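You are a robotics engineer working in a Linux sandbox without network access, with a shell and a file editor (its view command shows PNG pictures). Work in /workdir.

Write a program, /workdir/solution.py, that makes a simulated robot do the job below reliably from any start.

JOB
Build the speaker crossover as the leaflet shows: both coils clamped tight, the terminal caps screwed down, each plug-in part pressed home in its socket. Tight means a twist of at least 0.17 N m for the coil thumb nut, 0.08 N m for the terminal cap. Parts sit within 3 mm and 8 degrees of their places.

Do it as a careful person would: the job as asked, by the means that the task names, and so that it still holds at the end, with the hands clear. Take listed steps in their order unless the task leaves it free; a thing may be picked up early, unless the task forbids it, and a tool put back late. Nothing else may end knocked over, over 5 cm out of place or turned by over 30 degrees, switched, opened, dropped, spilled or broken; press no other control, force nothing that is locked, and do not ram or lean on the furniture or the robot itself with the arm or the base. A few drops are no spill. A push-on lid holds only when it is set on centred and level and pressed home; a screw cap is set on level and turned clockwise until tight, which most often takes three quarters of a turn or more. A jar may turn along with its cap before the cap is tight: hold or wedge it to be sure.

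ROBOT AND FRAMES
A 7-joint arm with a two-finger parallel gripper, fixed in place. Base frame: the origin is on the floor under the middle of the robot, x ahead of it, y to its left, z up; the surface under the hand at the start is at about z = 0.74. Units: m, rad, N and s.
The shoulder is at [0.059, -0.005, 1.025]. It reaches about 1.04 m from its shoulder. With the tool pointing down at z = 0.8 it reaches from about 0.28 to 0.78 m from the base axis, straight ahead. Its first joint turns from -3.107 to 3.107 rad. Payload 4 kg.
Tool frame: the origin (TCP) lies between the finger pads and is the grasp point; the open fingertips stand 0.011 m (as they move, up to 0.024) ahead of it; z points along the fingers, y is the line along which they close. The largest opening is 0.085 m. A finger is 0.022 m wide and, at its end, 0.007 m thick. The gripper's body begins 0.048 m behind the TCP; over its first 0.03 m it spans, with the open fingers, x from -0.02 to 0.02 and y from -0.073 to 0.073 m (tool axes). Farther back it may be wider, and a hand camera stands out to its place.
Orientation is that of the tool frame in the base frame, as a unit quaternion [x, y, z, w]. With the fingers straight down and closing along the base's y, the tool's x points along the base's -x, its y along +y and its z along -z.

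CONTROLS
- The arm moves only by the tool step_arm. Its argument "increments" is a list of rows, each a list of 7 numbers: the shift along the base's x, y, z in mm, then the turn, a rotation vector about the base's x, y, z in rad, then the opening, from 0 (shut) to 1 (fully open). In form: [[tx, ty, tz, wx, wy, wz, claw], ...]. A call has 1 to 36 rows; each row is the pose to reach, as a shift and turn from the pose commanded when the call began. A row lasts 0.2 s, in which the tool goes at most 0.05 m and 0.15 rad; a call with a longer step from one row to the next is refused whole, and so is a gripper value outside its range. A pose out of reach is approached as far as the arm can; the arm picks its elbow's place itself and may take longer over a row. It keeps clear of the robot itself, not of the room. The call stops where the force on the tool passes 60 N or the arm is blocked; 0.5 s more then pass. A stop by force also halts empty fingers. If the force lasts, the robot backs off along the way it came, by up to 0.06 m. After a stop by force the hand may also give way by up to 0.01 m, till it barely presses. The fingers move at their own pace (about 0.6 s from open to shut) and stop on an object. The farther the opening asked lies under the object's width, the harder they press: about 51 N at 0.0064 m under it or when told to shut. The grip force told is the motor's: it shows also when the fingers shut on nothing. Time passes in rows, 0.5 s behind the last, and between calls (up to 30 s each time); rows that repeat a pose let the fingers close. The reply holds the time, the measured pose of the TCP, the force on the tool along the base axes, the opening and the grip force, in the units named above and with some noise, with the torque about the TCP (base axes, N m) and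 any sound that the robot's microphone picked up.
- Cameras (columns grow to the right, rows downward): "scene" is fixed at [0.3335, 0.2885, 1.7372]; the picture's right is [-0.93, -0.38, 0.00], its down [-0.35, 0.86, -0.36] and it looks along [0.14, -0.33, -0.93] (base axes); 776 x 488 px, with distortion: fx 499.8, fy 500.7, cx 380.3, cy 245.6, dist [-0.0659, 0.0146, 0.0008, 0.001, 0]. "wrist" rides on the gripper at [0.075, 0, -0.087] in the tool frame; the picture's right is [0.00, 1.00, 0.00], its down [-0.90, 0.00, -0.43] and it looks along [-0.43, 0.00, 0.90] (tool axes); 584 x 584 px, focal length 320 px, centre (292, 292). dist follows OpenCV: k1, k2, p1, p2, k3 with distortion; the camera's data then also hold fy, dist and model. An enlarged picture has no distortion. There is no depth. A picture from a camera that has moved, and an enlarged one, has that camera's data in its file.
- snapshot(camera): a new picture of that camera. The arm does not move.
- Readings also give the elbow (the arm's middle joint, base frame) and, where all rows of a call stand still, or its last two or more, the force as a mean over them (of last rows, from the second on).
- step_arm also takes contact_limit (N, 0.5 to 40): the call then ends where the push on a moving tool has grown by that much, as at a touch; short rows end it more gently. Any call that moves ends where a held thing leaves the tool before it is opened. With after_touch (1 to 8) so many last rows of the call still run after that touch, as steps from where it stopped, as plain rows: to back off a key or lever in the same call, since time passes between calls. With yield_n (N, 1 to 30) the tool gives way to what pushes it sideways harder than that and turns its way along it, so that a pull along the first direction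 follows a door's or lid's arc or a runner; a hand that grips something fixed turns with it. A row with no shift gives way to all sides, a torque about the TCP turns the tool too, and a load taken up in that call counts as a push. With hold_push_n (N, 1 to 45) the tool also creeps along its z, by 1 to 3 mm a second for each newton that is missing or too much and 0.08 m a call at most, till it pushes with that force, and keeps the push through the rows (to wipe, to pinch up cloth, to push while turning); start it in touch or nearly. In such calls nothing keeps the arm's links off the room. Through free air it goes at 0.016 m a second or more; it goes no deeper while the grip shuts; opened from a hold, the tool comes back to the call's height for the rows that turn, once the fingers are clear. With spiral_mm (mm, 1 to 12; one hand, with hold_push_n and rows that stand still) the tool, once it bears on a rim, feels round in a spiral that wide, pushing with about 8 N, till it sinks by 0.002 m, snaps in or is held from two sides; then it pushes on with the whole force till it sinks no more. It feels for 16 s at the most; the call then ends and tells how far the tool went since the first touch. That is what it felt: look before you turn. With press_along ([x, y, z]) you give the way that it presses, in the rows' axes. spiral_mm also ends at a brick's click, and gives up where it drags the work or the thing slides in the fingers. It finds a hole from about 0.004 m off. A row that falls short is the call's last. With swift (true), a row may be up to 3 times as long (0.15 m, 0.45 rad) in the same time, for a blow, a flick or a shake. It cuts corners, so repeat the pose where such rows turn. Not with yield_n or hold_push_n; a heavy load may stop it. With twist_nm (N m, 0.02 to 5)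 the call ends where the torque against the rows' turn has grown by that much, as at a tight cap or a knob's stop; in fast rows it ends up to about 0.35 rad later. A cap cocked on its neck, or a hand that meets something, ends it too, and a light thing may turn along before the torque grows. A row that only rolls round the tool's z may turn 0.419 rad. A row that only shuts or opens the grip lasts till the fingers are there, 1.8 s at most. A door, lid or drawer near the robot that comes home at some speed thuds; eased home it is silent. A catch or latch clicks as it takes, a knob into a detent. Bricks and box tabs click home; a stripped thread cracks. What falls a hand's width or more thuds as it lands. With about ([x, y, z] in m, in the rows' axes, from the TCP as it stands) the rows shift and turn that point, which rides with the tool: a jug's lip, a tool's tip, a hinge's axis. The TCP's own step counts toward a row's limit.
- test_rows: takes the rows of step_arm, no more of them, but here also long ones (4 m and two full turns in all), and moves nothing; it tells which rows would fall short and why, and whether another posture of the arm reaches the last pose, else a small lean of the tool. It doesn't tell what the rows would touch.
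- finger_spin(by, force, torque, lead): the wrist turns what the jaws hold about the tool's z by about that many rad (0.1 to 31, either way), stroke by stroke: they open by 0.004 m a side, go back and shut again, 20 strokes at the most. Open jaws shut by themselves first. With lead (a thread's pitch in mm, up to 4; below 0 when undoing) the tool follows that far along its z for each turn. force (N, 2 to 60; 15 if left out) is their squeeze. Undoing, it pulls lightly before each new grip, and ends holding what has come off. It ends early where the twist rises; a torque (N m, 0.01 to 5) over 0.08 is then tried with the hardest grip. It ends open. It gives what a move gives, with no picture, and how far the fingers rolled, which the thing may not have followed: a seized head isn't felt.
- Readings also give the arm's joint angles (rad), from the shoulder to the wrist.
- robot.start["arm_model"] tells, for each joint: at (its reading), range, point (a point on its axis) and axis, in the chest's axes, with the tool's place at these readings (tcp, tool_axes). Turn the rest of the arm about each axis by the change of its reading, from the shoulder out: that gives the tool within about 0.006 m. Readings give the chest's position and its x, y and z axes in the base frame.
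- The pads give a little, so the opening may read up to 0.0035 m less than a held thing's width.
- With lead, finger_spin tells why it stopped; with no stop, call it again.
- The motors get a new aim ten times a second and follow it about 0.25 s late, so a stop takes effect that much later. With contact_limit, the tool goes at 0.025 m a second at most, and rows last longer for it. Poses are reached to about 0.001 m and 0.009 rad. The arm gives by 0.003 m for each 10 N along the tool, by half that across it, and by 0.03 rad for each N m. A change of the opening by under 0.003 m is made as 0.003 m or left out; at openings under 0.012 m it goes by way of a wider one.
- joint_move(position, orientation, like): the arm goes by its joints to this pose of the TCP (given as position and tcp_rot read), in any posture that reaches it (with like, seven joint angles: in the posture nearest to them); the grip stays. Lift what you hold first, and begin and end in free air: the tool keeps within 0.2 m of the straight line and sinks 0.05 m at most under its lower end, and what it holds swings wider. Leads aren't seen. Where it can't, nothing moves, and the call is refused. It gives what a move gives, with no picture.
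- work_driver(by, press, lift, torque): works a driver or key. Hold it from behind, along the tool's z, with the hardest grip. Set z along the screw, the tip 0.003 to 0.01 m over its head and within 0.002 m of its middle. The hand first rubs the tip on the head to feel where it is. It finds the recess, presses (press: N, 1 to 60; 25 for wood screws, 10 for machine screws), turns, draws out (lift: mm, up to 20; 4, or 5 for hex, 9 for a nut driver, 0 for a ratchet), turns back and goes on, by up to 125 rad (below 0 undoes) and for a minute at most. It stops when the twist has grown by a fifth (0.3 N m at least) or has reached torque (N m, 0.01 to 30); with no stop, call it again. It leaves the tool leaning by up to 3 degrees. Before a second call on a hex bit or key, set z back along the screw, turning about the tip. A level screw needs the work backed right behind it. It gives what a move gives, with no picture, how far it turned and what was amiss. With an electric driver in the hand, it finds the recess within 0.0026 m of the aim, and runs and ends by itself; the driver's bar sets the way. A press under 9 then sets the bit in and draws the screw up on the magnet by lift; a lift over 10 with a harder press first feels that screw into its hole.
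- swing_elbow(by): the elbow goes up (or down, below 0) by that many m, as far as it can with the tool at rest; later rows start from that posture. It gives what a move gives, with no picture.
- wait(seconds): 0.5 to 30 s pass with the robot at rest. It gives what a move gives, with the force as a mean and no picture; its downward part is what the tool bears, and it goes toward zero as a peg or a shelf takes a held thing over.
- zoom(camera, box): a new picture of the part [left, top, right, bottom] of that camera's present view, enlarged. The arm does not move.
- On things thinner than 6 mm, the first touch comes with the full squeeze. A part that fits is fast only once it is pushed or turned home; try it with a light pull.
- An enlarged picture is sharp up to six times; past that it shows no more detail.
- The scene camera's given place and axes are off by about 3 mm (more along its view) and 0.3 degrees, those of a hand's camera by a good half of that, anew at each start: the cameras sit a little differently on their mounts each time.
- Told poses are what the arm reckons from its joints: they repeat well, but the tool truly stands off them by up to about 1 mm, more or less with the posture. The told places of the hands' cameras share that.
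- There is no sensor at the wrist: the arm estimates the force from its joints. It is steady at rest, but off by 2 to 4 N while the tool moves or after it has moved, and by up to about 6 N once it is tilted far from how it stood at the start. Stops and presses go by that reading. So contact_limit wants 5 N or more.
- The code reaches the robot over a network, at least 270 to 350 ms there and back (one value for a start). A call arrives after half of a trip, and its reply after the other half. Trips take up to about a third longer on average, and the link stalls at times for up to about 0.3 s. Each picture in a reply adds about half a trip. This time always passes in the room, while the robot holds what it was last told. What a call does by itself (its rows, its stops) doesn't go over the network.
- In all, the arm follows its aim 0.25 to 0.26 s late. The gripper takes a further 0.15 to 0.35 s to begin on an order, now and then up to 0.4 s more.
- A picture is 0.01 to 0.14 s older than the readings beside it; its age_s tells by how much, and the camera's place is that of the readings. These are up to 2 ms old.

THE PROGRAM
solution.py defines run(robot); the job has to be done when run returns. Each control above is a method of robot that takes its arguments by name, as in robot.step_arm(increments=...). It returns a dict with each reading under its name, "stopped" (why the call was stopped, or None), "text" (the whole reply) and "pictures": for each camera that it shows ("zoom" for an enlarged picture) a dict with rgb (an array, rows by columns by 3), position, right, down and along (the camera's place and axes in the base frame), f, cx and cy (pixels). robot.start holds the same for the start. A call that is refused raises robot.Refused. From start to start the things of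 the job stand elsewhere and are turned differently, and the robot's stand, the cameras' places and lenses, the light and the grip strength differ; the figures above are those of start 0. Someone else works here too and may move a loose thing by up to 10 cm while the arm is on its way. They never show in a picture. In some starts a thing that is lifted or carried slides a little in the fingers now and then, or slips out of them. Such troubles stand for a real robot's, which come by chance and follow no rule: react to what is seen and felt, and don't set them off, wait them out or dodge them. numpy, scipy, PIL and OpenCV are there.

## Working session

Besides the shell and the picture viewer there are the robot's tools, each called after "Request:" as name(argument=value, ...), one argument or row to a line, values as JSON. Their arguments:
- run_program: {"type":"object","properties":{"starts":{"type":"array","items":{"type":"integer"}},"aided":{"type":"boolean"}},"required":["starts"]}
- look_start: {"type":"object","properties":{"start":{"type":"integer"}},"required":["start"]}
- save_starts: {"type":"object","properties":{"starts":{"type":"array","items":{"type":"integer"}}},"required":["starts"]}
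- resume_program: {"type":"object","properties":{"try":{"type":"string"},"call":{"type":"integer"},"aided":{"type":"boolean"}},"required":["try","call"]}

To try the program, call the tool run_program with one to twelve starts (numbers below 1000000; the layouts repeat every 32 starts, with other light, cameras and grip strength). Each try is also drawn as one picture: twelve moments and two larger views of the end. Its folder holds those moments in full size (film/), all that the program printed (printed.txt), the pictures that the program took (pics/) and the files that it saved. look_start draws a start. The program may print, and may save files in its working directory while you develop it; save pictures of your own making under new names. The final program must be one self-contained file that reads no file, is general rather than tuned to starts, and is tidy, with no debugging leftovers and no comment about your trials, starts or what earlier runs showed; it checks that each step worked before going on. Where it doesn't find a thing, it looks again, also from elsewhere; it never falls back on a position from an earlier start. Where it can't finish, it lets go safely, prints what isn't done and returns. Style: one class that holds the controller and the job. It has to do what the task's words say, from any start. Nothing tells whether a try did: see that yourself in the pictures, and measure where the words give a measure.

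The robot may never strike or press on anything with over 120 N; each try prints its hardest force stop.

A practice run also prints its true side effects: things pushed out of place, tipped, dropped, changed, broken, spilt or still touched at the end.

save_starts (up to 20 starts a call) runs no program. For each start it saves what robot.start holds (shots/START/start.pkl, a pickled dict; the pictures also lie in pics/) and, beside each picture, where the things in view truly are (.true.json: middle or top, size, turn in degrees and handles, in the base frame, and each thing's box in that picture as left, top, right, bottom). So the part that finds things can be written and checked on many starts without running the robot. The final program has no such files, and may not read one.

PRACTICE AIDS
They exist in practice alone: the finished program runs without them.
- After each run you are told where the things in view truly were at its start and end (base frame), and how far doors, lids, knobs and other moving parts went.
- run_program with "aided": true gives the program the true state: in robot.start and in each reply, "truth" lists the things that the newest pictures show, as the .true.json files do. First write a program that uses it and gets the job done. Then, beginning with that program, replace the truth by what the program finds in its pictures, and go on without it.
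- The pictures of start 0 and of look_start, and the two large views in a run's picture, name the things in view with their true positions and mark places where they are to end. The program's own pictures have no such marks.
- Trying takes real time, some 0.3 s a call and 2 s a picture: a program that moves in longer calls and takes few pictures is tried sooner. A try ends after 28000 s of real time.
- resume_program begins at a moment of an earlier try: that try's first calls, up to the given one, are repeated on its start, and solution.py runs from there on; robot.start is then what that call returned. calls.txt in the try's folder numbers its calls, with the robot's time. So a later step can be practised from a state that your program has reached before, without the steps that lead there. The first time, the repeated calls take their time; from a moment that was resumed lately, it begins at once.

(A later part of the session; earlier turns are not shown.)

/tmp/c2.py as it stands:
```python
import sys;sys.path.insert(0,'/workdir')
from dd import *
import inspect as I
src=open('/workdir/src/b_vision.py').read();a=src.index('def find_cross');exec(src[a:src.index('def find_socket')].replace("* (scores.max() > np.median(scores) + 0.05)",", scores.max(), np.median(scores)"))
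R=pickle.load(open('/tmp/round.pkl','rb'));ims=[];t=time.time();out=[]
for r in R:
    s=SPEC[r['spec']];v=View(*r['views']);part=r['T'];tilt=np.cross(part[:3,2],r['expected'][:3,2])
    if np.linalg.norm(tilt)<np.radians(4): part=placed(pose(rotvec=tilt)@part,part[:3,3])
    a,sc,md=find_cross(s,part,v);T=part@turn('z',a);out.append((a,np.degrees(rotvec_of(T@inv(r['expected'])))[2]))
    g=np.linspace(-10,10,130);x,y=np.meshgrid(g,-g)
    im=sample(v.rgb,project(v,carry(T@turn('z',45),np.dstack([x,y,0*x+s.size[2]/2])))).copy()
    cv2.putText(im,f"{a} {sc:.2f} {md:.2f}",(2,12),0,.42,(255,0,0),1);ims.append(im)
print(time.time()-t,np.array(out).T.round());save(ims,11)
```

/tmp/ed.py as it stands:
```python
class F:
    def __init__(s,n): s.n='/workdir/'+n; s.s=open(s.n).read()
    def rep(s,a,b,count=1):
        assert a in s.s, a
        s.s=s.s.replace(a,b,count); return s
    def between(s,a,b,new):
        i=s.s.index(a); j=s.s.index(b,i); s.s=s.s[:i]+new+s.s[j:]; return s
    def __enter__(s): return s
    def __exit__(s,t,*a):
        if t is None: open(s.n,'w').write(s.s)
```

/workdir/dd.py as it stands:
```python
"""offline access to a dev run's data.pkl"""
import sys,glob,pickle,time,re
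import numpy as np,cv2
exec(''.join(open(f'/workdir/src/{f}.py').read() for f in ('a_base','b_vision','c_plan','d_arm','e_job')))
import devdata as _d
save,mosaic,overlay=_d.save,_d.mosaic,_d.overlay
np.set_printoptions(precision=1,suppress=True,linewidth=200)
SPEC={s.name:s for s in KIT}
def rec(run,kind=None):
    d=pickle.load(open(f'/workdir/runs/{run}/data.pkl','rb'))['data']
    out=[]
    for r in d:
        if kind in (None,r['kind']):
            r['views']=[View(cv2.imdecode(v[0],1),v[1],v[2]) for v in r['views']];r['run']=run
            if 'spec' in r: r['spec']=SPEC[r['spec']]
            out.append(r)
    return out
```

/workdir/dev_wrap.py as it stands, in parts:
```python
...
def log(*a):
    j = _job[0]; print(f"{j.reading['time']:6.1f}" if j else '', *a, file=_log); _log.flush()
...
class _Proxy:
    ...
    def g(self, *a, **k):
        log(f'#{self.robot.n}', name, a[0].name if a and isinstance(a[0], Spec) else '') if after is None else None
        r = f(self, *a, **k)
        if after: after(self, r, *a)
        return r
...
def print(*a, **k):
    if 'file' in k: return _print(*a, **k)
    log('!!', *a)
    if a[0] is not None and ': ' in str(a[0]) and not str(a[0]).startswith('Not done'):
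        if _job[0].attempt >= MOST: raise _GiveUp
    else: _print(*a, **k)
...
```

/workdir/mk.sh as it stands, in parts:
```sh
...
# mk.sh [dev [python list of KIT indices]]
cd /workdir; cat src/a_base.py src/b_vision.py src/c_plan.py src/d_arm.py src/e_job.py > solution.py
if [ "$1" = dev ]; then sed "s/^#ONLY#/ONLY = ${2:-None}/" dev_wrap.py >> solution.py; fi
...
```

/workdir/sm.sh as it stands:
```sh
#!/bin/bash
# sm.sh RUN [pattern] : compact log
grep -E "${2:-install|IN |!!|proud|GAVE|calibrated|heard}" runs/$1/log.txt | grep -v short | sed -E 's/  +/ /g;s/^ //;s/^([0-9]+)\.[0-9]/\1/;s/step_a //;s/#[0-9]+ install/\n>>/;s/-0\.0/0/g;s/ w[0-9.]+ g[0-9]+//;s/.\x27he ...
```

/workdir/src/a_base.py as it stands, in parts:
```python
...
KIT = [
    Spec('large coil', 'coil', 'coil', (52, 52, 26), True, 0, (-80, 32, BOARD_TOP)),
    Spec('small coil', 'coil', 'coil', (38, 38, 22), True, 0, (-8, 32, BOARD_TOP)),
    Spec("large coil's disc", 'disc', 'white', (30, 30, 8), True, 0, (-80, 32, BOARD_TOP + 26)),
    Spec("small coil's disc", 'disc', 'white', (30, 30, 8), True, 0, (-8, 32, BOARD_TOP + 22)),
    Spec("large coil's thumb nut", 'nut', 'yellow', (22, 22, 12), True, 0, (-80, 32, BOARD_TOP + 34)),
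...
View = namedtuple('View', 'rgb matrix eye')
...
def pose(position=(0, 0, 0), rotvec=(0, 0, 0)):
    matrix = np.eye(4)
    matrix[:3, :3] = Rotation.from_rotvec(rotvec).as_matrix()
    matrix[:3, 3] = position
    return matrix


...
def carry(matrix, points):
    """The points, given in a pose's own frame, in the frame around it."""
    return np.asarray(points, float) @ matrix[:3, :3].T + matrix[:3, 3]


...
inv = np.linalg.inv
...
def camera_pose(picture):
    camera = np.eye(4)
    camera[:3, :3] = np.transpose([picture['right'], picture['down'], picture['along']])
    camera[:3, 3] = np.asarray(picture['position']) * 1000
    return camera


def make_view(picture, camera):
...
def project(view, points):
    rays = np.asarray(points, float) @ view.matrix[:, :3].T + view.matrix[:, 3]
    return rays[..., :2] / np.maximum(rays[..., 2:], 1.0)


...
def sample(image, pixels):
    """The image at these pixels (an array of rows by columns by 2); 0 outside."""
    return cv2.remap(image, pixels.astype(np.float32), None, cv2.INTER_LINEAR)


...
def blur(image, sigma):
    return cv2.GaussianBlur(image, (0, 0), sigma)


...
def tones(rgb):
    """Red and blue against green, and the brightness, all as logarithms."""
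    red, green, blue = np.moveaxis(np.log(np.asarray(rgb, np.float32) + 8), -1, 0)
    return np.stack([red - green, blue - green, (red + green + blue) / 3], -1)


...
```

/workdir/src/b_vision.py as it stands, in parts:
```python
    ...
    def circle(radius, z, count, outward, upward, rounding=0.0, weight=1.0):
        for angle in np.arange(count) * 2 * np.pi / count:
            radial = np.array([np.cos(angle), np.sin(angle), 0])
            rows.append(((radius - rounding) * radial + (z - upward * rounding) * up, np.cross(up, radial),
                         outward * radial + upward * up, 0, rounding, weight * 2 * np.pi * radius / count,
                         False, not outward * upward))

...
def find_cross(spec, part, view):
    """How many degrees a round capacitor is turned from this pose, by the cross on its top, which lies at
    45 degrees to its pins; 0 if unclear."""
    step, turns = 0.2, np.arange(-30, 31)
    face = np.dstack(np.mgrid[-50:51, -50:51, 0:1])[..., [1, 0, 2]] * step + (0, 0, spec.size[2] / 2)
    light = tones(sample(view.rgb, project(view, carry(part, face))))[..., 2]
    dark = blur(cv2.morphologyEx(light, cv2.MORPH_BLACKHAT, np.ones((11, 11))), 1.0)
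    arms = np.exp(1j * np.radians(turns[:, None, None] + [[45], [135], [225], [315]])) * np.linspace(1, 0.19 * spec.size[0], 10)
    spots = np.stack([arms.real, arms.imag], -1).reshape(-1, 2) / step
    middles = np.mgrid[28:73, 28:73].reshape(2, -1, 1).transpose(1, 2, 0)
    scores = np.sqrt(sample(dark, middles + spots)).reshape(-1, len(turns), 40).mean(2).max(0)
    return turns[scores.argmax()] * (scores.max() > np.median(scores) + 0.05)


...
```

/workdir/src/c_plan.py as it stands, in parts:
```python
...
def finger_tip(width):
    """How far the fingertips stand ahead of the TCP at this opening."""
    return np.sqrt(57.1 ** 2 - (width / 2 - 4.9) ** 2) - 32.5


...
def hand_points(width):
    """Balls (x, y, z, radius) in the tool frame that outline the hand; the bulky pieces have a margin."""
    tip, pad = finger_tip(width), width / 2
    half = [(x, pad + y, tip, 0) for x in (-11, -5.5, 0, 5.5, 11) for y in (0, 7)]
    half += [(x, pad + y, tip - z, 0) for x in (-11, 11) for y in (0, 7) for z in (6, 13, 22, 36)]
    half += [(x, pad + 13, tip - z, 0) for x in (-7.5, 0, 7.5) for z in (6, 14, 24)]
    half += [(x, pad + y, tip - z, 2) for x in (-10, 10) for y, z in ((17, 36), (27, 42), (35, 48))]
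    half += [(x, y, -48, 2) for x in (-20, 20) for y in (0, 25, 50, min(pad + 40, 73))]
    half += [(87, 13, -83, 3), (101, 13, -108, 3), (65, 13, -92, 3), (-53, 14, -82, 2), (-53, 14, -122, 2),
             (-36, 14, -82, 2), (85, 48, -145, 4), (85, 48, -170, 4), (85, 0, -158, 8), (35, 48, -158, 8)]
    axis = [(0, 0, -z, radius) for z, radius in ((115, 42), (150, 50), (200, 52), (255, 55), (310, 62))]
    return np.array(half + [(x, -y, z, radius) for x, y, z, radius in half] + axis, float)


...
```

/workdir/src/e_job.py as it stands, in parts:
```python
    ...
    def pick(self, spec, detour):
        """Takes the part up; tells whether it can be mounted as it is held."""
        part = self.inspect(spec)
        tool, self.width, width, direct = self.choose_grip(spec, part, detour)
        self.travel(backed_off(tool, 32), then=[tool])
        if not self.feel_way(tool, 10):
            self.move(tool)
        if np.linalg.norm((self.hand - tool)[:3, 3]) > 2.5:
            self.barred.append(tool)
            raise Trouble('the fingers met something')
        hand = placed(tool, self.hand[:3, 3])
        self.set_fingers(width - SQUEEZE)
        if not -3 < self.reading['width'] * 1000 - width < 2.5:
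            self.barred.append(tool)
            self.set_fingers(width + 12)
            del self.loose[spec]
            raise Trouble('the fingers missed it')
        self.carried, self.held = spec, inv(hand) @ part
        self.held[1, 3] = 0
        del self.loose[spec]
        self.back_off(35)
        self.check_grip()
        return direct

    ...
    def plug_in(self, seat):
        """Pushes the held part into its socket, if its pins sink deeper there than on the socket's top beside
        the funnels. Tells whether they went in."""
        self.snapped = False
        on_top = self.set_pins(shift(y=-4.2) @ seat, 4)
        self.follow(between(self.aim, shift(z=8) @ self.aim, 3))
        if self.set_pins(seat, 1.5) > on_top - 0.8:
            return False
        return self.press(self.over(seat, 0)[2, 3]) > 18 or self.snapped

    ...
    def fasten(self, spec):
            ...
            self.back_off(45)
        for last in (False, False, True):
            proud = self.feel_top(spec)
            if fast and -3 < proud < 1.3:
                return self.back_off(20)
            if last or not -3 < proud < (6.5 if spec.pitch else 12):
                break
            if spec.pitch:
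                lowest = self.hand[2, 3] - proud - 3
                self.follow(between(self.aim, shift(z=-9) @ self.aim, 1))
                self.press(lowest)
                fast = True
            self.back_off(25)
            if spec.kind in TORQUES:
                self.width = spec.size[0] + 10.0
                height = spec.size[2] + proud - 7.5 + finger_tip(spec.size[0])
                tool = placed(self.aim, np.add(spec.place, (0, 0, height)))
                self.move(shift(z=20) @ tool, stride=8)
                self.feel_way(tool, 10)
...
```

```bash
cd /workdir; for s in 1 2 4 6 7 9 12 19; do echo "=== $s"; W=420 ./sm.sh 029_start$s "install|!!|GAVE|calibrated|press|pins|cross" | grep -E "relay|film|midr|bass" | sed -E 's/\|[0-9]+ /|/g;s/ capacitor//;s/!! The cross.*//'; done
```

```text
=== 1
>> relay|pins 8.4:9|pins 7.2:11|press 6.6:16 6.5:22 6.1:25 4.8:28 4.4:33 4.0:36 -0.9:33 SNAP|press 2.5:26 SNAP|
>> film|pins 8.5:11|pins 6.9:12|press 5.1:15 4.6:18 4.0:23 0.0:22 SNAP|press 2.0:24 SNAP|
>> midrange|cross -5|pins 8.0:10|pins 6.5:12|press 6.2:17 6.0:20 3.4:22 2.6:27 0.1:21 -2.7:27 SNAP|press 2.2:22 SNAP|
>> bass|cross -1|pins 8.1:6|pins 6.4:10|press 6.3:16 6.0:19 0:13 SNAP|press 2.0:21 SNAP|
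=== 2
>> relay|pins 8.3:10|pins 6.8:12|press 6.3:18 5.8:24 5.5:28 4.3:32 3.4:37 2.3:38 -2.7:34 SNAP|press 2.4:23 SNAP|
>> film|pins 8.7:7|pins 7.1:9|press 6.5:14 5.8:19 5.0:21 4.4:26 4.0:30 -0.2:29 SNAP|press 2.0:23 SNAP|
>> midrange|cross -10|pins 8.4:8|pins 5.1:9|press 4.3:12 0.3:11 SNAP|press 1.9:22 SNAP|
>> bass|cross 0|pins 7.0:7|pins 5.7:9|press 5.2:14 3.7:16 3.3:19 2.5:24 -1.8:21 SNAP|press 2.4:22 SNAP|
=== 4
>> relay|!! the fingers missed it|pins 8.2:7|pins 6.6:10|press 6.1:15 6.0:18 5.9:23 4.4:26 4.3:31 3.9:34 -1.7:32 SNAP|press 2.3:22 SNAP|
>> film|pins 7.9:8|pins 6.1:8|press 4.8:11 4.4:14 -0.1:14 SNAP|press 2.4:22 SNAP|
>> midrange|cross 0|pins 7.0:5|pins 5.4:8|press 4.8:13 3.4:16 2.9:20 -1.8:18 SNAP|press 2.6:22 SNAP|
>> bass|cross -2|pins 8.1:9|pins 6.6:10|press 4.3:13 3.9:16 0:16 SNAP|press 2.1:22 SNAP|
=== 6
>> relay|pins 8.4:9|pins 7.0:11|press 6.5:16 5.0:18 3.8:23 0.1:21 SNAP|press 2.2:21 SNAP|
>> film|pins 8.4:9|pins 6.5:10|press 6.3:15 4.8:18 4.1:22 0.3:21 SNAP|press 2.2:23 SNAP|
>> midrange|cross 0|pins 8.4:8|pins 7.9:13|cross -11|pins 8.3:9|pins 8.3:14|cross 0|pins 8.3:10|pins 7.6:12|!! it does not go on|cross 0|cross 11|pins 8.5:9|pins 8.1:13|cross -4|pins 9.1:9|pins 9.1:15|cross 0|pins 8.3:9|pins 7.4:12|press 7.4:18 7.1:24 6.9:30 -0.5:20 SNAP|press 2.3:22 SNAP|
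>> bass|cross -2|pins 7.8:6|pins 6.2:10|press 5.3:14 3.9:16 3.5:20 -0.5:20 SNAP|press 2.2:22 SNAP|
=== 7
>> relay|pins 8.5:10|pins 6.9:14|press 6.4:17 6.2:23 4.7:23 4.3:28 2.6:31 2.1:33 1.4:38 -0.6:40 |press 7.6:19 7.2:25 6.4:30 2.4:27 SNAP|
>> film|pins 8.2:11|pins 6.4:12|press 5.6:16 4.2:20 -0.2:15 SNAP|press 2.2:26 SNAP|
>> midrange|cross 4|pins 8.0:12|pins 6.1:11|press 5.7:15 4.2:18 3.6:23 -0.8:22 SNAP|press 2.5:23 SNAP|
>> bass|!! stopped in row 5: the held thing left the tool|cross 0|pins 7.9:7|pins 6.4:8|press 6.0:12 3.4:14 0.3:15 SNAP|press 2.9:22 SNAP|
=== 9
>> relay|pins 8.0:7|pins 7.1:9|press 6.8:15 6.7:21 3.5:21 3.2:26 -1.1:23 SNAP|press 2.2:22 SNAP|
>> film|!! the fingers missed it|pins 7.8:7|pins 5.7:9|press 4.5:12 3.6:17 -0.4:14 SNAP|press 2.4:24 SNAP|
>> midrange|!! stopped in row 20: the held thing left the tool|press 7.4:17 SNAP|press 6.5:21 SNAP|!! it stands 3.8 mm too high|cross 5|pins 7.4:6|pins 6.3:10|press 6.0:13 5.9:18 2.8:20 -1.3:20 SNAP|press 2.8:21 SNAP|
>> bass|cross -3|pins 6.8:3|pins 5.8:6|press 5.3:10 4.9:15 3.4:15 2.5:20 -1.8:17 SNAP|press 2.1:19 SNAP|
=== 12
>> relay|!! it was not found|pins 8.0:10|pins 6.2:11|press 5.8:15 5.7:20 3.8:23 -0.3:20 SNAP|press 1.8:24 SNAP|
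>> film|pins 8.5:10|pins 7.0:11|press 6.5:16 6.1:21 4.9:23 4.5:28 4.1:33 -0.6:31 SNAP|press 1.9:23 SNAP|
>> midrange|cross -4|pins 7.7:10|pins 6.9:10|cross 7|pins 7.4:7|pins 6.5:10|press 6.4:16 6.2:21 6.1:25 5.5:28 -2.8:18 SNAP|press 2.2:24 SNAP|
>> bass|!! the fingers met something|!! the fingers met something|cross 1|pins 8.5:8|pins 7.0:13|press 6.7:16 6.5:21 0.3:15 SNAP|press 2.0:21 SNAP|
=== 19
>> relay|pins 8.3:9|pins 7.0:10|press 6.6:15 6.3:20 6.0:23 4.6:27 4.1:31 3.2:34 -0.1:33 |press 2.6:19 SNAP|
>> film|!! the fingers met something|pins 8.3:7|pins 7.0:8|press 6.4:14 5.8:20 4.8:22 4.4:28 -0.4:25 SNAP|press 2.2:24 SNAP|
>> midrange|!! the fingers met something|cross -5|pins 8.3:9|pins 6.9:10|press 4.5:12 0.7:11 SNAP|press 2.1:20 SNAP|
>> bass|cross -3|pins 8.5:9|pins 6.5:11|press 5.9:16 4.6:19 3.9:24 -0.4:21 SNAP|press 2.3:22 SNAP|
```

```bash
cd /workdir && cat > /tmp/e1.py <<'E'
import sys;sys.path.insert(0,'/tmp')
from ed import F
with F('src/b_vision.py') as f:
    f.between("def find_cross","def find_socket",'''def find_cross(spec, part, view):
    """How many degrees a round capacitor is turned from this pose, by the cross on its top, which lies at
    45 degrees to its pins; 0 if unclear."""
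    step, turns = 0.2, np.arange(-30, 31)
    face = np.dstack(np.mgrid[-50:51, -50:51, 0:1])[..., [1, 0, 2]] * step + (0, 0, spec.size[2] / 2)
    light = blur(tones(sample(view.rgb, project(view, carry(part, face))))[..., 2], 1.0)
    middles = np.mgrid[30:71, 30:71].reshape(2, -1, 1).transpose(1, 2, 0)
    rays = np.exp(1j * np.radians(np.add.outer(turns, range(0, 360, 45))))
    spots = np.outer(rays, np.linspace(0.09, 0.18, 6) * spec.size[0] / step).ravel()
    seen = sample(light, middles + np.stack([spots.real, spots.imag], 1)).reshape(len(middles), len(turns), 8, -1)
    darker = seen[:, :, 0::2].mean(3).min(2)[..., None, None] - seen[:, :, 1::2]
    scores = (np.sign(darker) * np.sqrt(np.abs(darker))).mean((2, 3)).max(0)
    return turns[scores.argmax()] * (scores.max() > 0.15)


''')
E
python /tmp/e1.py; sed -i 's/"\* (scores.max() > np.median(scores) + 0.05)"/"* (scores.max() > 0.15)"/' /tmp/c2.py; OMP_NUM_THREADS=1 python /tmp/c2.py; grep -nE "midr|held|socket|cross|pins|grip" runs/029_start6/log.txt | sed -n '/install mid/,/install bass/p' | cut -c1-150 | head -48
```

```text
3.8186357021331787 [[-12.   1.   1.  -2.  -2.  -7.   5.   1.   3.   3.   1.   2.  -1.  -1.   0.   0.   1.  -3.  -2.  -3.   0.  -4.  -2.   2.   3.  -5.   0.   2.   3.  -1.  -2.  -4.  -5.   3.  -3.   1.   6.   7.  -2.
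    7.   1.   7.   3.  -7.   3.   3.  -1.  -2.   4.  -1.  -4.   6.   7.  -2.]
 [  4.   1.   1.   1.   2.   0.   3.  -0.   1.  -1.  -8.  -2.   3.  -3.  -1.   1.   5.   0.  -0.   2.   3.   3.  -0.   1.   2.   0.   7.   2.  -1.   3.  -2.  -1.  -1.   2.   0.  -3.  -3.   0.   1.
   -4.   7.   2.  -1.   2.  -4.   0.  -1.  -2.  -1.   3.  -2.  -7.  -1.  -2.]]
50: 333.0 #168 install midrange capacitor
51: 343.7   seen [184.1 113.1 17.8] z[0.08 1.00 0.00] x[-0.19 0.02 0.98] midrange  [0.61 0.64] flat err[0.9 -0.5 -0.1] tilt90
52: 343.7   grip [185.5 113.0 38.7] z[-0.07 0.01 -1.00] x[0.08 1.00 0.00] lean4 open14 direct=False strain0.0
57: 377.6   seen [178.6 79.8 17.8] z[0.70 -0.71 0.00] x[0.15 0.15 0.98] midrange  [0.55 0.48] flat err[0.6 -0.1 -0.1] tilt90
58: 377.6   grip [190.7 66.6 32.7] z[-0.59 0.63 -0.50] x[-0.38 0.33 0.87] lean60 open14 direct=True strain0.0
61: 396.1 #201 mount midrange capacitor
62: 401.7   held F[2 1 0] d [-0.2 0.6 -0.2] rot [-0.1 -0.0 11.7] err[0.6 0.4 0.9] tilt1/0
63: 401.7   cross 0
64: 401.7   socket [-0.1 0.8 0.1]
65: 409.7   pins 8.4:8
66: 418.6   pins 7.9:13
68: 420.9   held F[-1 1 -1] d [0.0 -0.2 0.1] rot [-0.0 0.5 -2.4] err[0.4 0.4 0.6] tilt1/0
69: 420.9   cross -11
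70: 420.9   socket [0.0 0.9 0.1]
71: 429.0   pins 8.3:9
72: 438.0   pins 8.3:14
74: 440.0   held F[-1 2 1] d [0.1 -0.8 -0.3] rot [-0.0 0.1 -3.5] err[0.3 -0.7 0.7] tilt1/0
75: 440.0   cross 0
76: 440.0   socket [-0.2 0.8 0.0]
77: 447.7   pins 8.3:10
78: 456.7   pins 7.6:12
80: 458.9 !! midrange capacitor: it does not go on
82: 460.8   held F[2 1 -1] d [0.0 0.0 0.1] rot [-0.0 0.1 -0.0] err[0.3 -0.7 1.0] tilt0/0
83: 460.8   cross 0
86: 486.2   seen [-182.1 -101.8 17.8] z[0.99 -0.17 -0.00] x[0.04 0.25 0.97] midrange  [0.48 0.39] flat err[1.0 0.3 -0.1] tilt90
87: 486.2   grip [-161.8 -105.5 32.0] z[-0.85 0.15 -0.50] x[-0.49 0.08 0.87] lean60 open14 direct=True strain0.0
90: 500.4 #252 mount midrange capacitor
91: 505.6   held F[-1 1 1] d [0.0 -0.1 -0.1] rot [-0.0 -0.0 9.7] err[-0.0 -0.1 0.3] tilt1/0
92: 505.6   cross 11
93: 505.6   socket [-0.1 0.8 0.1]
94: 513.9   pins 8.5:9
95: 523.0   pins 8.1:13
97: 525.0   held F[0 1 0] d [0.1 0.0 0.7] rot [0.1 0.8 -13.4] err[0.0 0.3 0.0] tilt1/0
98: 525.0   cross -4
99: 525.0   socket [0.1 0.7 0.0]
100: 533.2   pins 9.1:9
101: 542.3   pins 9.1:15
103: 544.3   held F[0 2 1] d [0.0 -0.3 -0.5] rot [-0.0 0.0 -0.0] err[0.7 -0.3 0.5] tilt1/0
104: 544.3   cross 0
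105: 544.3   socket [-0.0 0.8 0.2]
106: 551.9   pins 8.3:9
107: 560.8   pins 7.4:12
117: 610.9   grip [232.7 50.9 35.3] z[0.79 0.36 -0.50] x[0.44 0.23 0.87] lean60 open6 direct=True strain0.0
121: 634.3   held F[-2 1 -1] d [0.2 -0.5 -0.2] rot [0.0 -0.0 0.0] err[1.0 -0.3 0.2] tilt1/0
122: 634.3   cross -2
123: 634.3   socket [-0.0 0.4 -0.1]
124: 642.0   pins 7.8:6
125: 650.8   pins 6.2:10
```

View /workdir/pics/a.png

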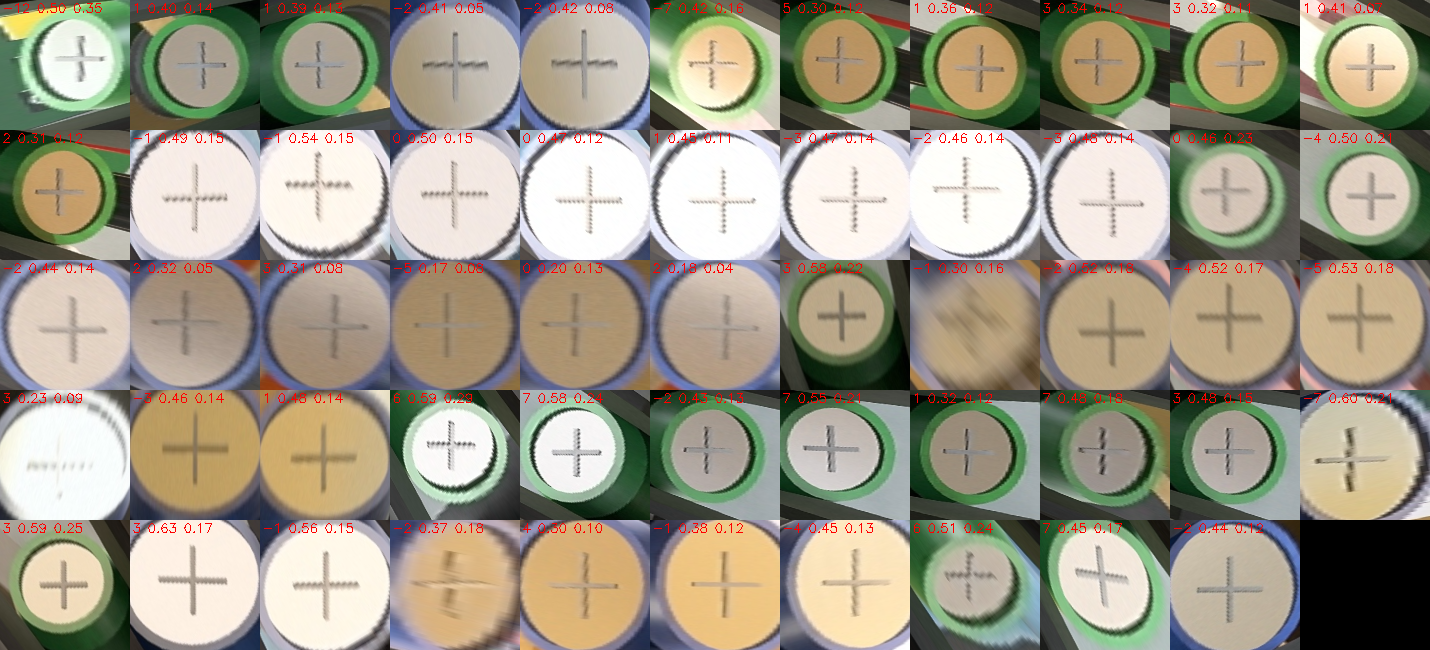

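```bash
cd /workdir && cat > /tmp/c3.py <<'E'
import sys;sys.path.insert(0,'/workdir')
from dd import *
for run in ('029_start6','029_start12'):
  print([int(find_cross(r['spec'],r['T'],r['views'][0])) for r in rec(run,'held') if r['spec'].name.startswith('mid')])
E
OMP_NUM_THREADS=1 python /tmp/c3.py; cat > /tmp/fails.sh <<'E'
for r in "$@"; do grep -v short runs/$r/log.txt | grep -B5 -E "missed it|met something" | grep -E "seen|grip|step_a 10|g[1-9]|!!" | sed -E "s/  +/ /g;s/-0\.0+ /0 /g;s/^/${r:2:1}.${r:9}/" | cut -c1-135; done
E
bash /tmp/fails.sh 029_start{4,9,12,19} 027_start{15,2,4}
```

```text
[-13, -11, 4, 3, -7, -3, 1]
[8, 7]
9.4 99.1 seen [293.5 -101.9 15.5] z[0.68 0.73 0.00] x[-0.73 0.68 -0.00] relay [0.63 0.59] flat err[0.3 0.0 0.4] tilt90
9.4 99.1 grip [293.5 -101.9 43.9] z[0.00 0 -1.00] x[0.68 0.73 0.00] lean0 open14 direct=False strain0.0
9.4 109.0 #60 step_a 10 [293.6 -101.3 43.9] F[0 1 -2] w42.2 g0 
9.4 114.0 !! relay: the fingers missed it
9.9 223.9 seen [303.8 60.3 16.5] z[-0.64 0.77 0.00] x[-0.77 -0.64 0.00] film capa [0.66 0.65] flat err[-0.8 -0.1 0.3] tilt90
9.9 223.9 grip [299.9 64.9 36.6] z[0 0 -1.00] x[-0.64 0.77 0.00] lean0 open14 direct=False strain0.0
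9.9 233.3 #121 step_a 10 [299.8 65.4 36.2] F[1 -2 0] w45.2 g0 
9.9 237.3 #123 step_a [299.8 65.6 36.6] F[1 -2 0] w24.0 g25 
9.9 238.8 !! film capacitor: the fingers missed it
9.12 474.7 #245 step_a 6 [-109.7 -153.3 43.4] F[-0 0 2] w24.7 g52 row 13: TOUCH 
9.12 484.5 seen [-109.6 -154.7 21.3] z[-0.87 -0.50 0.00] x[0.07 -0.12 0.99] bass capa [0.63 0.64] flat err[0.0 -0.1 -0.3] tilt90
9.12 484.5 grip [-120.3 -158.9 34.7] z[0.78 0.38 -0.50] x[0.38 0.34 0.86] lean60 open14 direct=True strain0.0
9.12 496.1 #256 step_a 10 [-121.4 -157.9 42.8] F[1 1 5] w38.8 g0 row 9: TOUCH 
9.12 496.1 !! bass capacitor: the fingers met something
9.12 512.8 seen [-109.6 -154.4 21.3] z[-0.86 -0.50 -0.00] x[0.05 -0.08 1.00] bass capa [0.60 0.53] flat err[0.0 0.2 -0.3] tilt90
9.12 512.8 grip [-118.8 -161.3 34.7] z[0.72 0.48 -0.50] x[0.47 0.18 0.86] lean60 open14 direct=True strain0.0
9.12 522.6 #269 step_a 10 [-119.4 -160.2 37.9] F[-2 2 10] w39.1 g1 
9.12 524.3 !! bass capacitor: the fingers met something
9.19 228.7 seen [150.2 94.5 16.5] z[-1.00 -0.06 0.00] x[0.06 -1.00 0.00] film capa [0.65 0.66] flat err[0.4 0 1.0] tilt90
9.19 228.7 grip [127.1 93.1 34.5] z[0.86 0.05 -0.50] x[0.50 0.03 0.87] lean60 open14 direct=True strain0.0
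9.19 238.3 #124 step_a 10 [127.3 93.3 37.3] F[-3 1 7] w45.6 g0 
9.19 239.9 !! film capacitor: the fingers met something
9.19 373.9 seen [258.4 163.9 8.8] z[-0.79 -0.61 0.00] x[-0.08 0.11 0.99] midrange [0.48 0.50] flat err[-0.1 0.8 0.3] tilt90
9.19 373.9 grip [249.2 154.1 25.6] z[0.65 0.58 -0.50] x[0.46 0.22 0.86] lean60 open14 direct=True strain0.0
9.19 383.1 #199 step_a 10 [249.4 155.1 29.5] F[-2 0 10] w32.5 g0 
9.19 384.7 !! midrange capacitor: the fingers met something
7.15 346.5 seen [-51.0 -181.8 15.2] z[0.00 0 1.00] x[-0.90 0.44 0.00] large coi [0.63 0.63] flat err[-0.7 -0.7 -0.0] tilt0
7.15 346.5 grip [-51.0 -181.8 36.9] z[0 0.00 -1.00] x[0.44 0.90 -0.00] lean0 open14 direct=True strain0.0
7.15 354.7 #189 step_a 10 [-50.7 -181.8 36.7] F[-0 1 -0] w35.6 g0 
7.15 359.4 !! large coil's thumb nut: the fingers missed it
7.22101.2 seen [247.3 -13.9 14.0] z[0.89 0.45 0.02] x[-0.45 0.89 0.01] fuse [0.63 0.68] err[1.1 -0.3 0.3] tilt88
7.22101.2 grip [248.8 -26.0 36.4] z[0.00 0.26 -0.97] x[0 -0.97 -0.26] lean15 open6 direct=False strain0.0
7.22110.9 #897 step_a 10 [249.2 -26.2 36.2] F[-0 1 2] w36.4 g0 
7.22114.0 #899 step_a [249.0 -25.5 39.0] F[-1 3 6] w24.0 g2 
7.22115.8 !! fuse: the fingers missed it
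7.22851.5 seen [236.7 66.6 21.3] z[-0.95 0.30 -0.00] x[0.07 0.21 -0.98] bass capa [0.62 0.56] flat err[0.7 -0.7 0.7] tilt90
7.22851.5 grip [226.5 70.5 35.7] z[0.72 -0.26 -0.64] x[0.62 -0.16 0.77] lean50 open14 direct=True strain0.2
7.22859.7 #1281 step_a 10 [226.6 71.2 40.5] F[-0 5 8] w40.0 g2 
7.22861.3 !! bass capacitor: the fingers met something
7.4 154.4 seen [-183.4 67.6 20.1] z[0 0.00 1.00] x[-0.86 -0.52 -0.00] small coi [0.45 0.47] flat err[0.6 0.2 0.1] tilt0
7.4 154.4 grip [-183.4 67.6 36.5] z[0.00 0 -1.00] x[-0.28 0.96 -0.00] lean0 open14 direct=True strain0.2
7.4 161.9 #88 step_a 10 [-182.9 67.2 36.2] F[2 0 1] w52.5 g0 
7.4 166.5 !! small coil: the fingers missed it
7.41445.0 seen [293.4 -102.1 15.5] z[0.68 0.73 -0.00] x[-0.73 0.68 -0.00] relay [0.70 0.63] flat err[0.1 -0.9 0.5] tilt90
7.41445.0 grip [293.4 -102.1 43.9] z[0.00 0 -1.00] x[0.68 0.73 -0.00] lean0 open14 direct=False strain0.0
7.41454.0 #471 step_a 10 [293.4 -101.5 43.7] F[0 3 -0] w41.9 g0 
7.41459.0 !! relay: the fingers missed it
7.42209.9 seen [73.0 141.2 8.8] z[0.96 0.27 -0.00] x[0.15 -0.53 0.84] midrange [0.50 0.52] flat err[0.4 -0.1 -0.3] tilt90
7.42209.9 grip [73.3 140.0 29.7] z[-0.02 0.06 -1.00] x[0.96 0.27 -0.00] lean3 open14 direct=False strain0.0
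7.42217.1 #889 step_a 10 [73.5 139.9 33.0] F[-1 -2 6] w32.6 g1 
7.42218.7 !! midrange capacitor: the fingers met something
7.42232.0 seen [72.9 141.2 8.8] z[0.96 0.27 -0.00] x[0.15 -0.54 0.83] midrange [0.47 0.43] flat err[0.3 -0.1 -0.3] tilt90
7.42232.0 grip [73.3 139.8 29.7] z[-0.02 0.07 -1.00] x[-0.96 -0.27 0.00] lean4 open14 direct=False strain0.0
7.42242.4 #903 step_a 10 [73.0 139.7 33.1] F[-1 -0 6] w32.3 g2 
7.42244.1 !! midrange capacitor: the fingers met something
7.42454.7 #1000 step_a 6 [65.6 -157.9 38.9] F[1 0 -0] w25.0 g28 row 13: TOUCH 
7.42464.4 seen [71.0 -154.2 21.2] z[0.71 0.71 -0.00] x[-0.27 0.27 -0.92] bass capa [0.56 0.59] flat err[0.1 -0.4 -0.8] tilt90
7.42464.4 grip [77.8 -144.9 34.6] z[-0.57 -0.66 -0.50] x[-0.43 -0.27 0.86] lean60 open14 direct=True strain0.1
7.42477.6 #1012 step_a 10 [77.2 -144.3 37.7] F[-2 1 7] w38.7 g0 
7.42479.3 !! bass capacitor: the fingers met something
```

```bash
cd /workdir && cat > /tmp/h1.py <<'E'
import sys;sys.path.insert(0,'/workdir')
from dd import *
import json
def load(p):
    j=json.load(open(p[:-4]+'.json'));j['rgb']=cv2.imread(p)[...,::-1];return j
st=pickle.load(open('shots/0/start.pkl','rb'));pic=st['pictures']['wrist']
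hand=pose(np.array(st['position'])*1000,Rotation.from_quat(st['tcp_rot']).as_rotvec())
v=make_view(pic,inv(hand)@camera_pose(pic))
def draw(v,w,Z=1.3):
    im=cv2.resize(np.clip(255*(v.rgb/255.)**0.45,0,255).astype('u1'),None,fx=Z,fy=Z)
    for p in project(v,hand_points(w)[:,:3]): cv2.circle(im,tuple(int(x) for x in np.clip(p*Z,-999,9999)),2,(255,255,0),-1)
    tip,pad=finger_tip(w),w/2
    for s in (-1,1):
      for x in (-19.5,19.5):
        for p in project(v,np.linspace((x,s*(pad+7.8),tip-44),(x,s*12.7,-76.5),8)): cv2.circle(im,tuple(int(x) for x in p*Z),3,(255,0,0),-1)
    return im
ims=[draw(v,85)]
r=[r for r in rec('029_start6','held') if r['spec'].name.startswith('bass')][0];v=r['views'][0]
ims.append(draw(View(v.rgb,v.matrix@r['hand'],None),25))
save(ims,2)
E
OMP_NUM_THREADS=1 python /tmp/h1.py; grep found runs/029_start12/log.txt | cut -c1-330
```

```text
  65.8   found 0[-256 25] 1[-170 81] 2[183 25] 3[325 18] 4[-22 -153] 5[-19 -247] 6[-289 -99] 7[64 -222] 11[103 -164] 12[253 55] 13[309 83] 14[190 73] 9[142 -169] 8[203 23] missing ['relay']
  65.8 !! relay: it was not found
 135.3   found 0[-256 26] 1[-171 82] 2[-328 -9] 3[255 27] 4[-22 -153] 5[-19 -247] 6[-289 -99] 7[64 -222] 10[383 -3] 11[103 -164] 12[253 54] 13[309 83] 14[190 73] 9[142 -169] 8[172 -134] missing []
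```

View /workdir/pics/a.png

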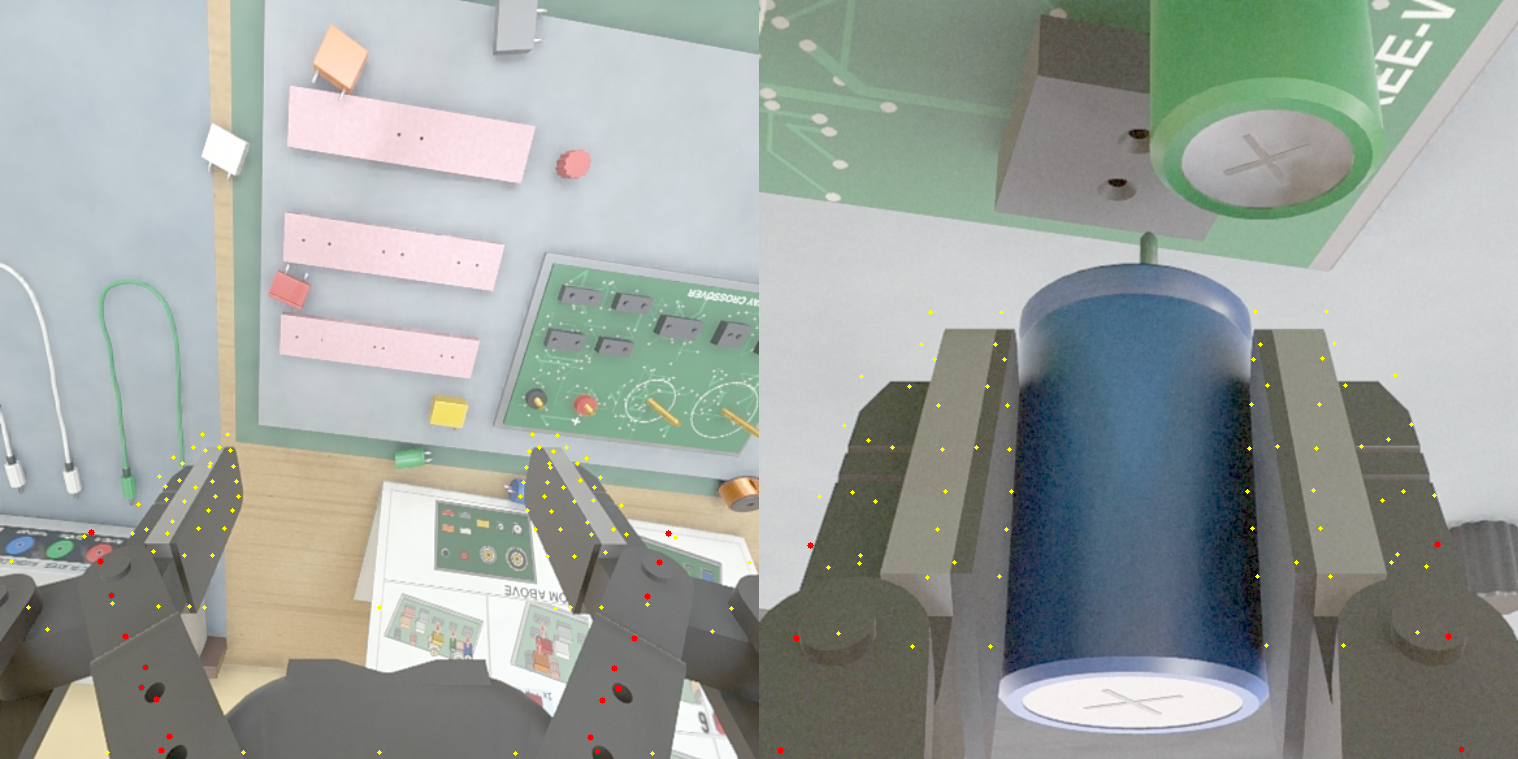

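```bash
cd /workdir && cat > /tmp/e1.py <<'E'
import sys;sys.path.insert(0,'/tmp')
from ed import F
with F('src/c_plan.py') as f:
    f.rep("    half += [(x, y, -48, 2)","    half += [ball for x in (-15, 15) for ball in np.linspace((x, pad + 8, tip - 42, 4), (x, 13, -76, 4), 6)[:3]]\n    half += [(x, y, -48, 2)")
with F('src/e_job.py') as f:
    f.rep("on_top - 0.8","on_top - 0.6")
    f.rep("                lowest = self.hand[2, 3] - proud - 3\n","                lowest = self.hand[2, 3] - proud - 3\n                self.snapped &= proud < 1.3\n")
    f.rep("self.carried, self.held = spec, inv(hand) @ part","self.carried, self.held, self.snapped = spec, inv(hand) @ part, False")
    f.rep("        self.snapped = False\n        on_top","        on_top")
E
python /tmp/e1.py; ls shots/12 shots/12/pics; cat > /tmp/sv.py <<'E'
import sys;sys.path.insert(0,'/workdir')
from dd import *
import json
NM={'large copper coil':[0],'small copper coil':[1],'coil clamp disc':[2,3],'coil thumb nut':[4,5],'terminal cap':[6,7],'cement resistor':[8,9],'speaker relay':[10],'speaker fuse':[11],'film capacitor':[12],'midrange capacitor':[13],'bass capacitor':[14]}
def truth(run):
    s=int(run.split('start')[1])%32;fr=pickle.load(open(f'runs/{run}/data.pkl','rb'))['frame'];T={}
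    for f in glob.glob(f'shots/{s}/pics/*.true.json'):
        j=json.load(open(f));j=j if isinstance(j,list) else j.get('things',j)
        for t in j:
            if t['name'] in NM: T[tuple(np.round(t['centre'],2))]=(t['name'],carry(inv(fr),np.array(t['centre'])*1000))
    return list(T.values())
def check(run,parts):
    return [(n[:12],p.round()[:2].tolist()) for n,p in truth(run) if not any(KIT[i].name in parts and np.linalg.norm(parts[KIT[i].name][:2,3]-p[:2])<12 for i in NM[n])]
if __name__=='__main__':
  for run in sys.argv[1:]:
    r=rec(run,'survey')[0];print(run,len(truth(run)),r['white'].round(2).tolist(),check(run,r['parts']))
E
OMP_NUM_THREADS=1 python /tmp/sv.py 027_start{0,1,2,4,7,9,15} 029_start{1,2,4,6,7,9,12,19} | sed -E 's/(\.[0-9]{2})[0-9]+/\1/g'; cat > /tmp/v7.py <<'E'
import sys;sys.path.insert(0,'/workdir')
from dd import *
r=rec('029_start12','survey')[0];save([cv2.resize(r['views'][i].rgb,(500,500)) for i in (0,1,3,4,7,8)],3)
E
python /tmp/v7.py
```

```text
shots/12:
pics
start.pkl

shots/12/pics:
000_scene.json
000_scene.png
000_scene.true.json
000_wrist.json
000_wrist.png
000_wrist.true.json
027_start0 15 [-0.07, 0.02, 5.07] []
027_start1 15 [0.01, -0.05, 5.13] []
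027_start2 15 [0.0, -0.05, 5.03] [('coil clamp d', [103.0, -199.0]), ('terminal cap', [265.0, -90.0]), ('bass capacit', [241.0, 67.0]), ('midrange cap', [190.0, 121.0]), ('film capacit', [306.0, 81.0]), ('cement resis', [150.0, -147.0]), ('speaker fuse', [243.0, -11.0])]
027_start4 15 [-0.00, -0.09, 4.82] [('cement resis', [317.0, 96.0])]
027_start7 15 [-0.05, 0.0, 5.01] []
027_start9 15 [0.02, -0.09, 5.01] []
027_start15 15 [-0.05, -0.00, 5.01] []
029_start1 15 [0.01, -0.05, 5.13] []
029_start2 15 [0.0, -0.05, 5.03] [('terminal cap', [261.0, -104.0])]
029_start4 15 [0.0, -0.09, 4.82] []
029_start6 15 [-0.00, 0.0, 4.98] []
029_start7 15 [-0.05, 0.0, 5.01] []
029_start9 15 [0.02, -0.09, 5.01] []
029_start12 15 [0.03, -0.09, 5.28] [('coil clamp d', [-207.0, -204.0]), ('coil clamp d', [-328.0, -9.0]), ('cement resis', [-125.0, -122.0]), ('speaker rela', [387.0, -4.0])]
029_start19 15 [-0.05, -0.00, 5.03] []
```

View /workdir/pics/a.png

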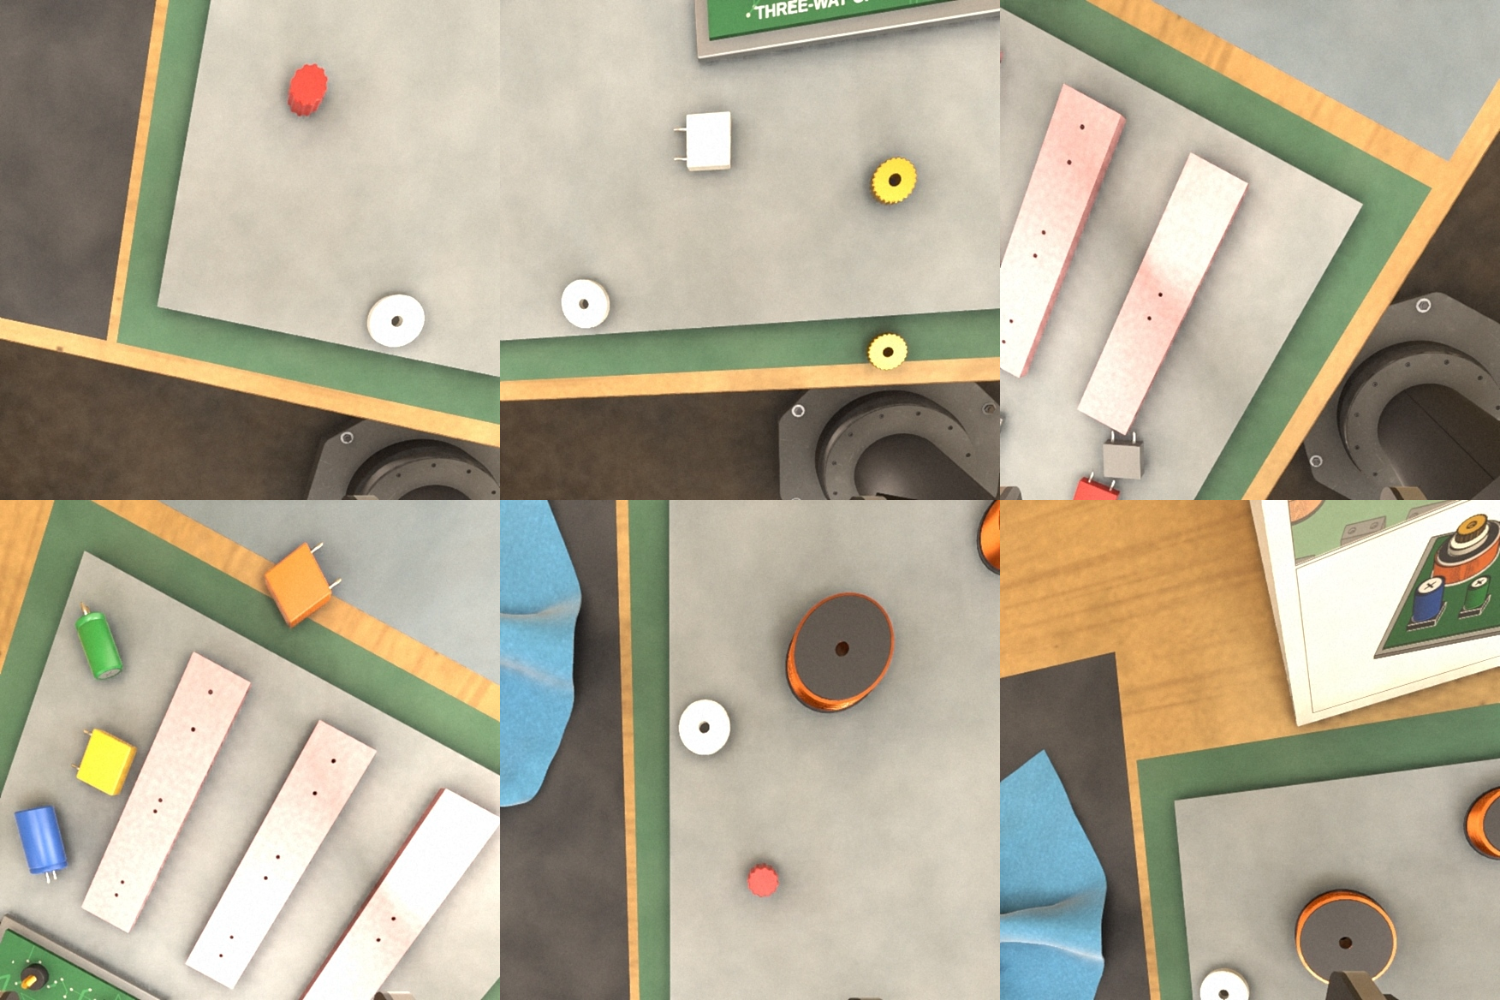

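Request:
save_starts(
  starts=[32,33,34,35,36,37,38,39,40,41,42,43,44,45,46,47,48,49,50,51],
)

```text
shots/32: start.pkl, pics/000_scene.true.json, pics/000_wrist.true.json
shots/33: start.pkl, pics/000_scene.true.json, pics/000_wrist.true.json
shots/34: start.pkl, pics/000_scene.true.json, pics/000_wrist.true.json
shots/35: start.pkl, pics/000_scene.true.json, pics/000_wrist.true.json
shots/36: start.pkl, pics/000_scene.true.json, pics/000_wrist.true.json
shots/37: start.pkl, pics/000_scene.true.json, pics/000_wrist.true.json
shots/38: start.pkl, pics/000_scene.true.json, pics/000_wrist.true.json
shots/39: start.pkl, pics/000_scene.true.json, pics/000_wrist.true.json
shots/40: start.pkl, pics/000_scene.true.json, pics/000_wrist.true.json
shots/41: start.pkl, pics/000_scene.true.json, pics/000_wrist.true.json
shots/42: start.pkl, pics/000_scene.true.json, pics/000_wrist.true.json
shots/43: start.pkl, pics/000_scene.true.json, pics/000_wrist.true.json
shots/44: start.pkl, pics/000_scene.true.json, pics/000_wrist.true.json
shots/45: start.pkl, pics/000_scene.true.json, pics/000_wrist.true.json
shots/46: start.pkl, pics/000_scene.true.json, pics/000_wrist.true.json
shots/47: start.pkl, pics/000_scene.true.json, pics/000_wrist.true.json
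shots/48: start.pkl, pics/000_scene.true.json, pics/000_wrist.true.json
shots/49: start.pkl, pics/000_scene.true.json, pics/000_wrist.true.json
shots/50: start.pkl, pics/000_scene.true.json, pics/000_wrist.true.json
shots/51: start.pkl, pics/000_scene.true.json, pics/000_wrist.true.json
```

Request:
save_starts(
  starts=[52,53,67,70,72,74,75,76,77,78,80,81,82,83,84,85,104,106,107,109],
)

```text
shots/52: start.pkl, pics/000_scene.true.json, pics/000_wrist.true.json
shots/53: start.pkl, pics/000_scene.true.json, pics/000_wrist.true.json
shots/67: start.pkl, pics/000_scene.true.json, pics/000_wrist.true.json
shots/70: start.pkl, pics/000_scene.true.json, pics/000_wrist.true.json
shots/72: start.pkl, pics/000_scene.true.json, pics/000_wrist.true.json
shots/74: start.pkl, pics/000_scene.true.json, pics/000_wrist.true.json
shots/75: start.pkl, pics/000_scene.true.json, pics/000_wrist.true.json
shots/76: start.pkl, pics/000_scene.true.json, pics/000_wrist.true.json
shots/77: start.pkl, pics/000_scene.true.json, pics/000_wrist.true.json
shots/78: start.pkl, pics/000_scene.true.json, pics/000_wrist.true.json
shots/80: start.pkl, pics/000_scene.true.json, pics/000_wrist.true.json
shots/81: start.pkl, pics/000_scene.true.json, pics/000_wrist.true.json
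shots/82: start.pkl, pics/000_scene.true.json, pics/000_wrist.true.json
shots/83: start.pkl, pics/000_scene.true.json, pics/000_wrist.true.json
shots/84: start.pkl, pics/000_scene.true.json, pics/000_wrist.true.json
shots/85: start.pkl, pics/000_scene.true.json, pics/000_wrist.true.json
shots/104: start.pkl, pics/000_scene.true.json, pics/000_wrist.true.json
shots/106: start.pkl, pics/000_scene.true.json, pics/000_wrist.true.json
shots/107: start.pkl, pics/000_scene.true.json, pics/000_wrist.true.json
shots/109: start.pkl, pics/000_scene.true.json, pics/000_wrist.true.json
```

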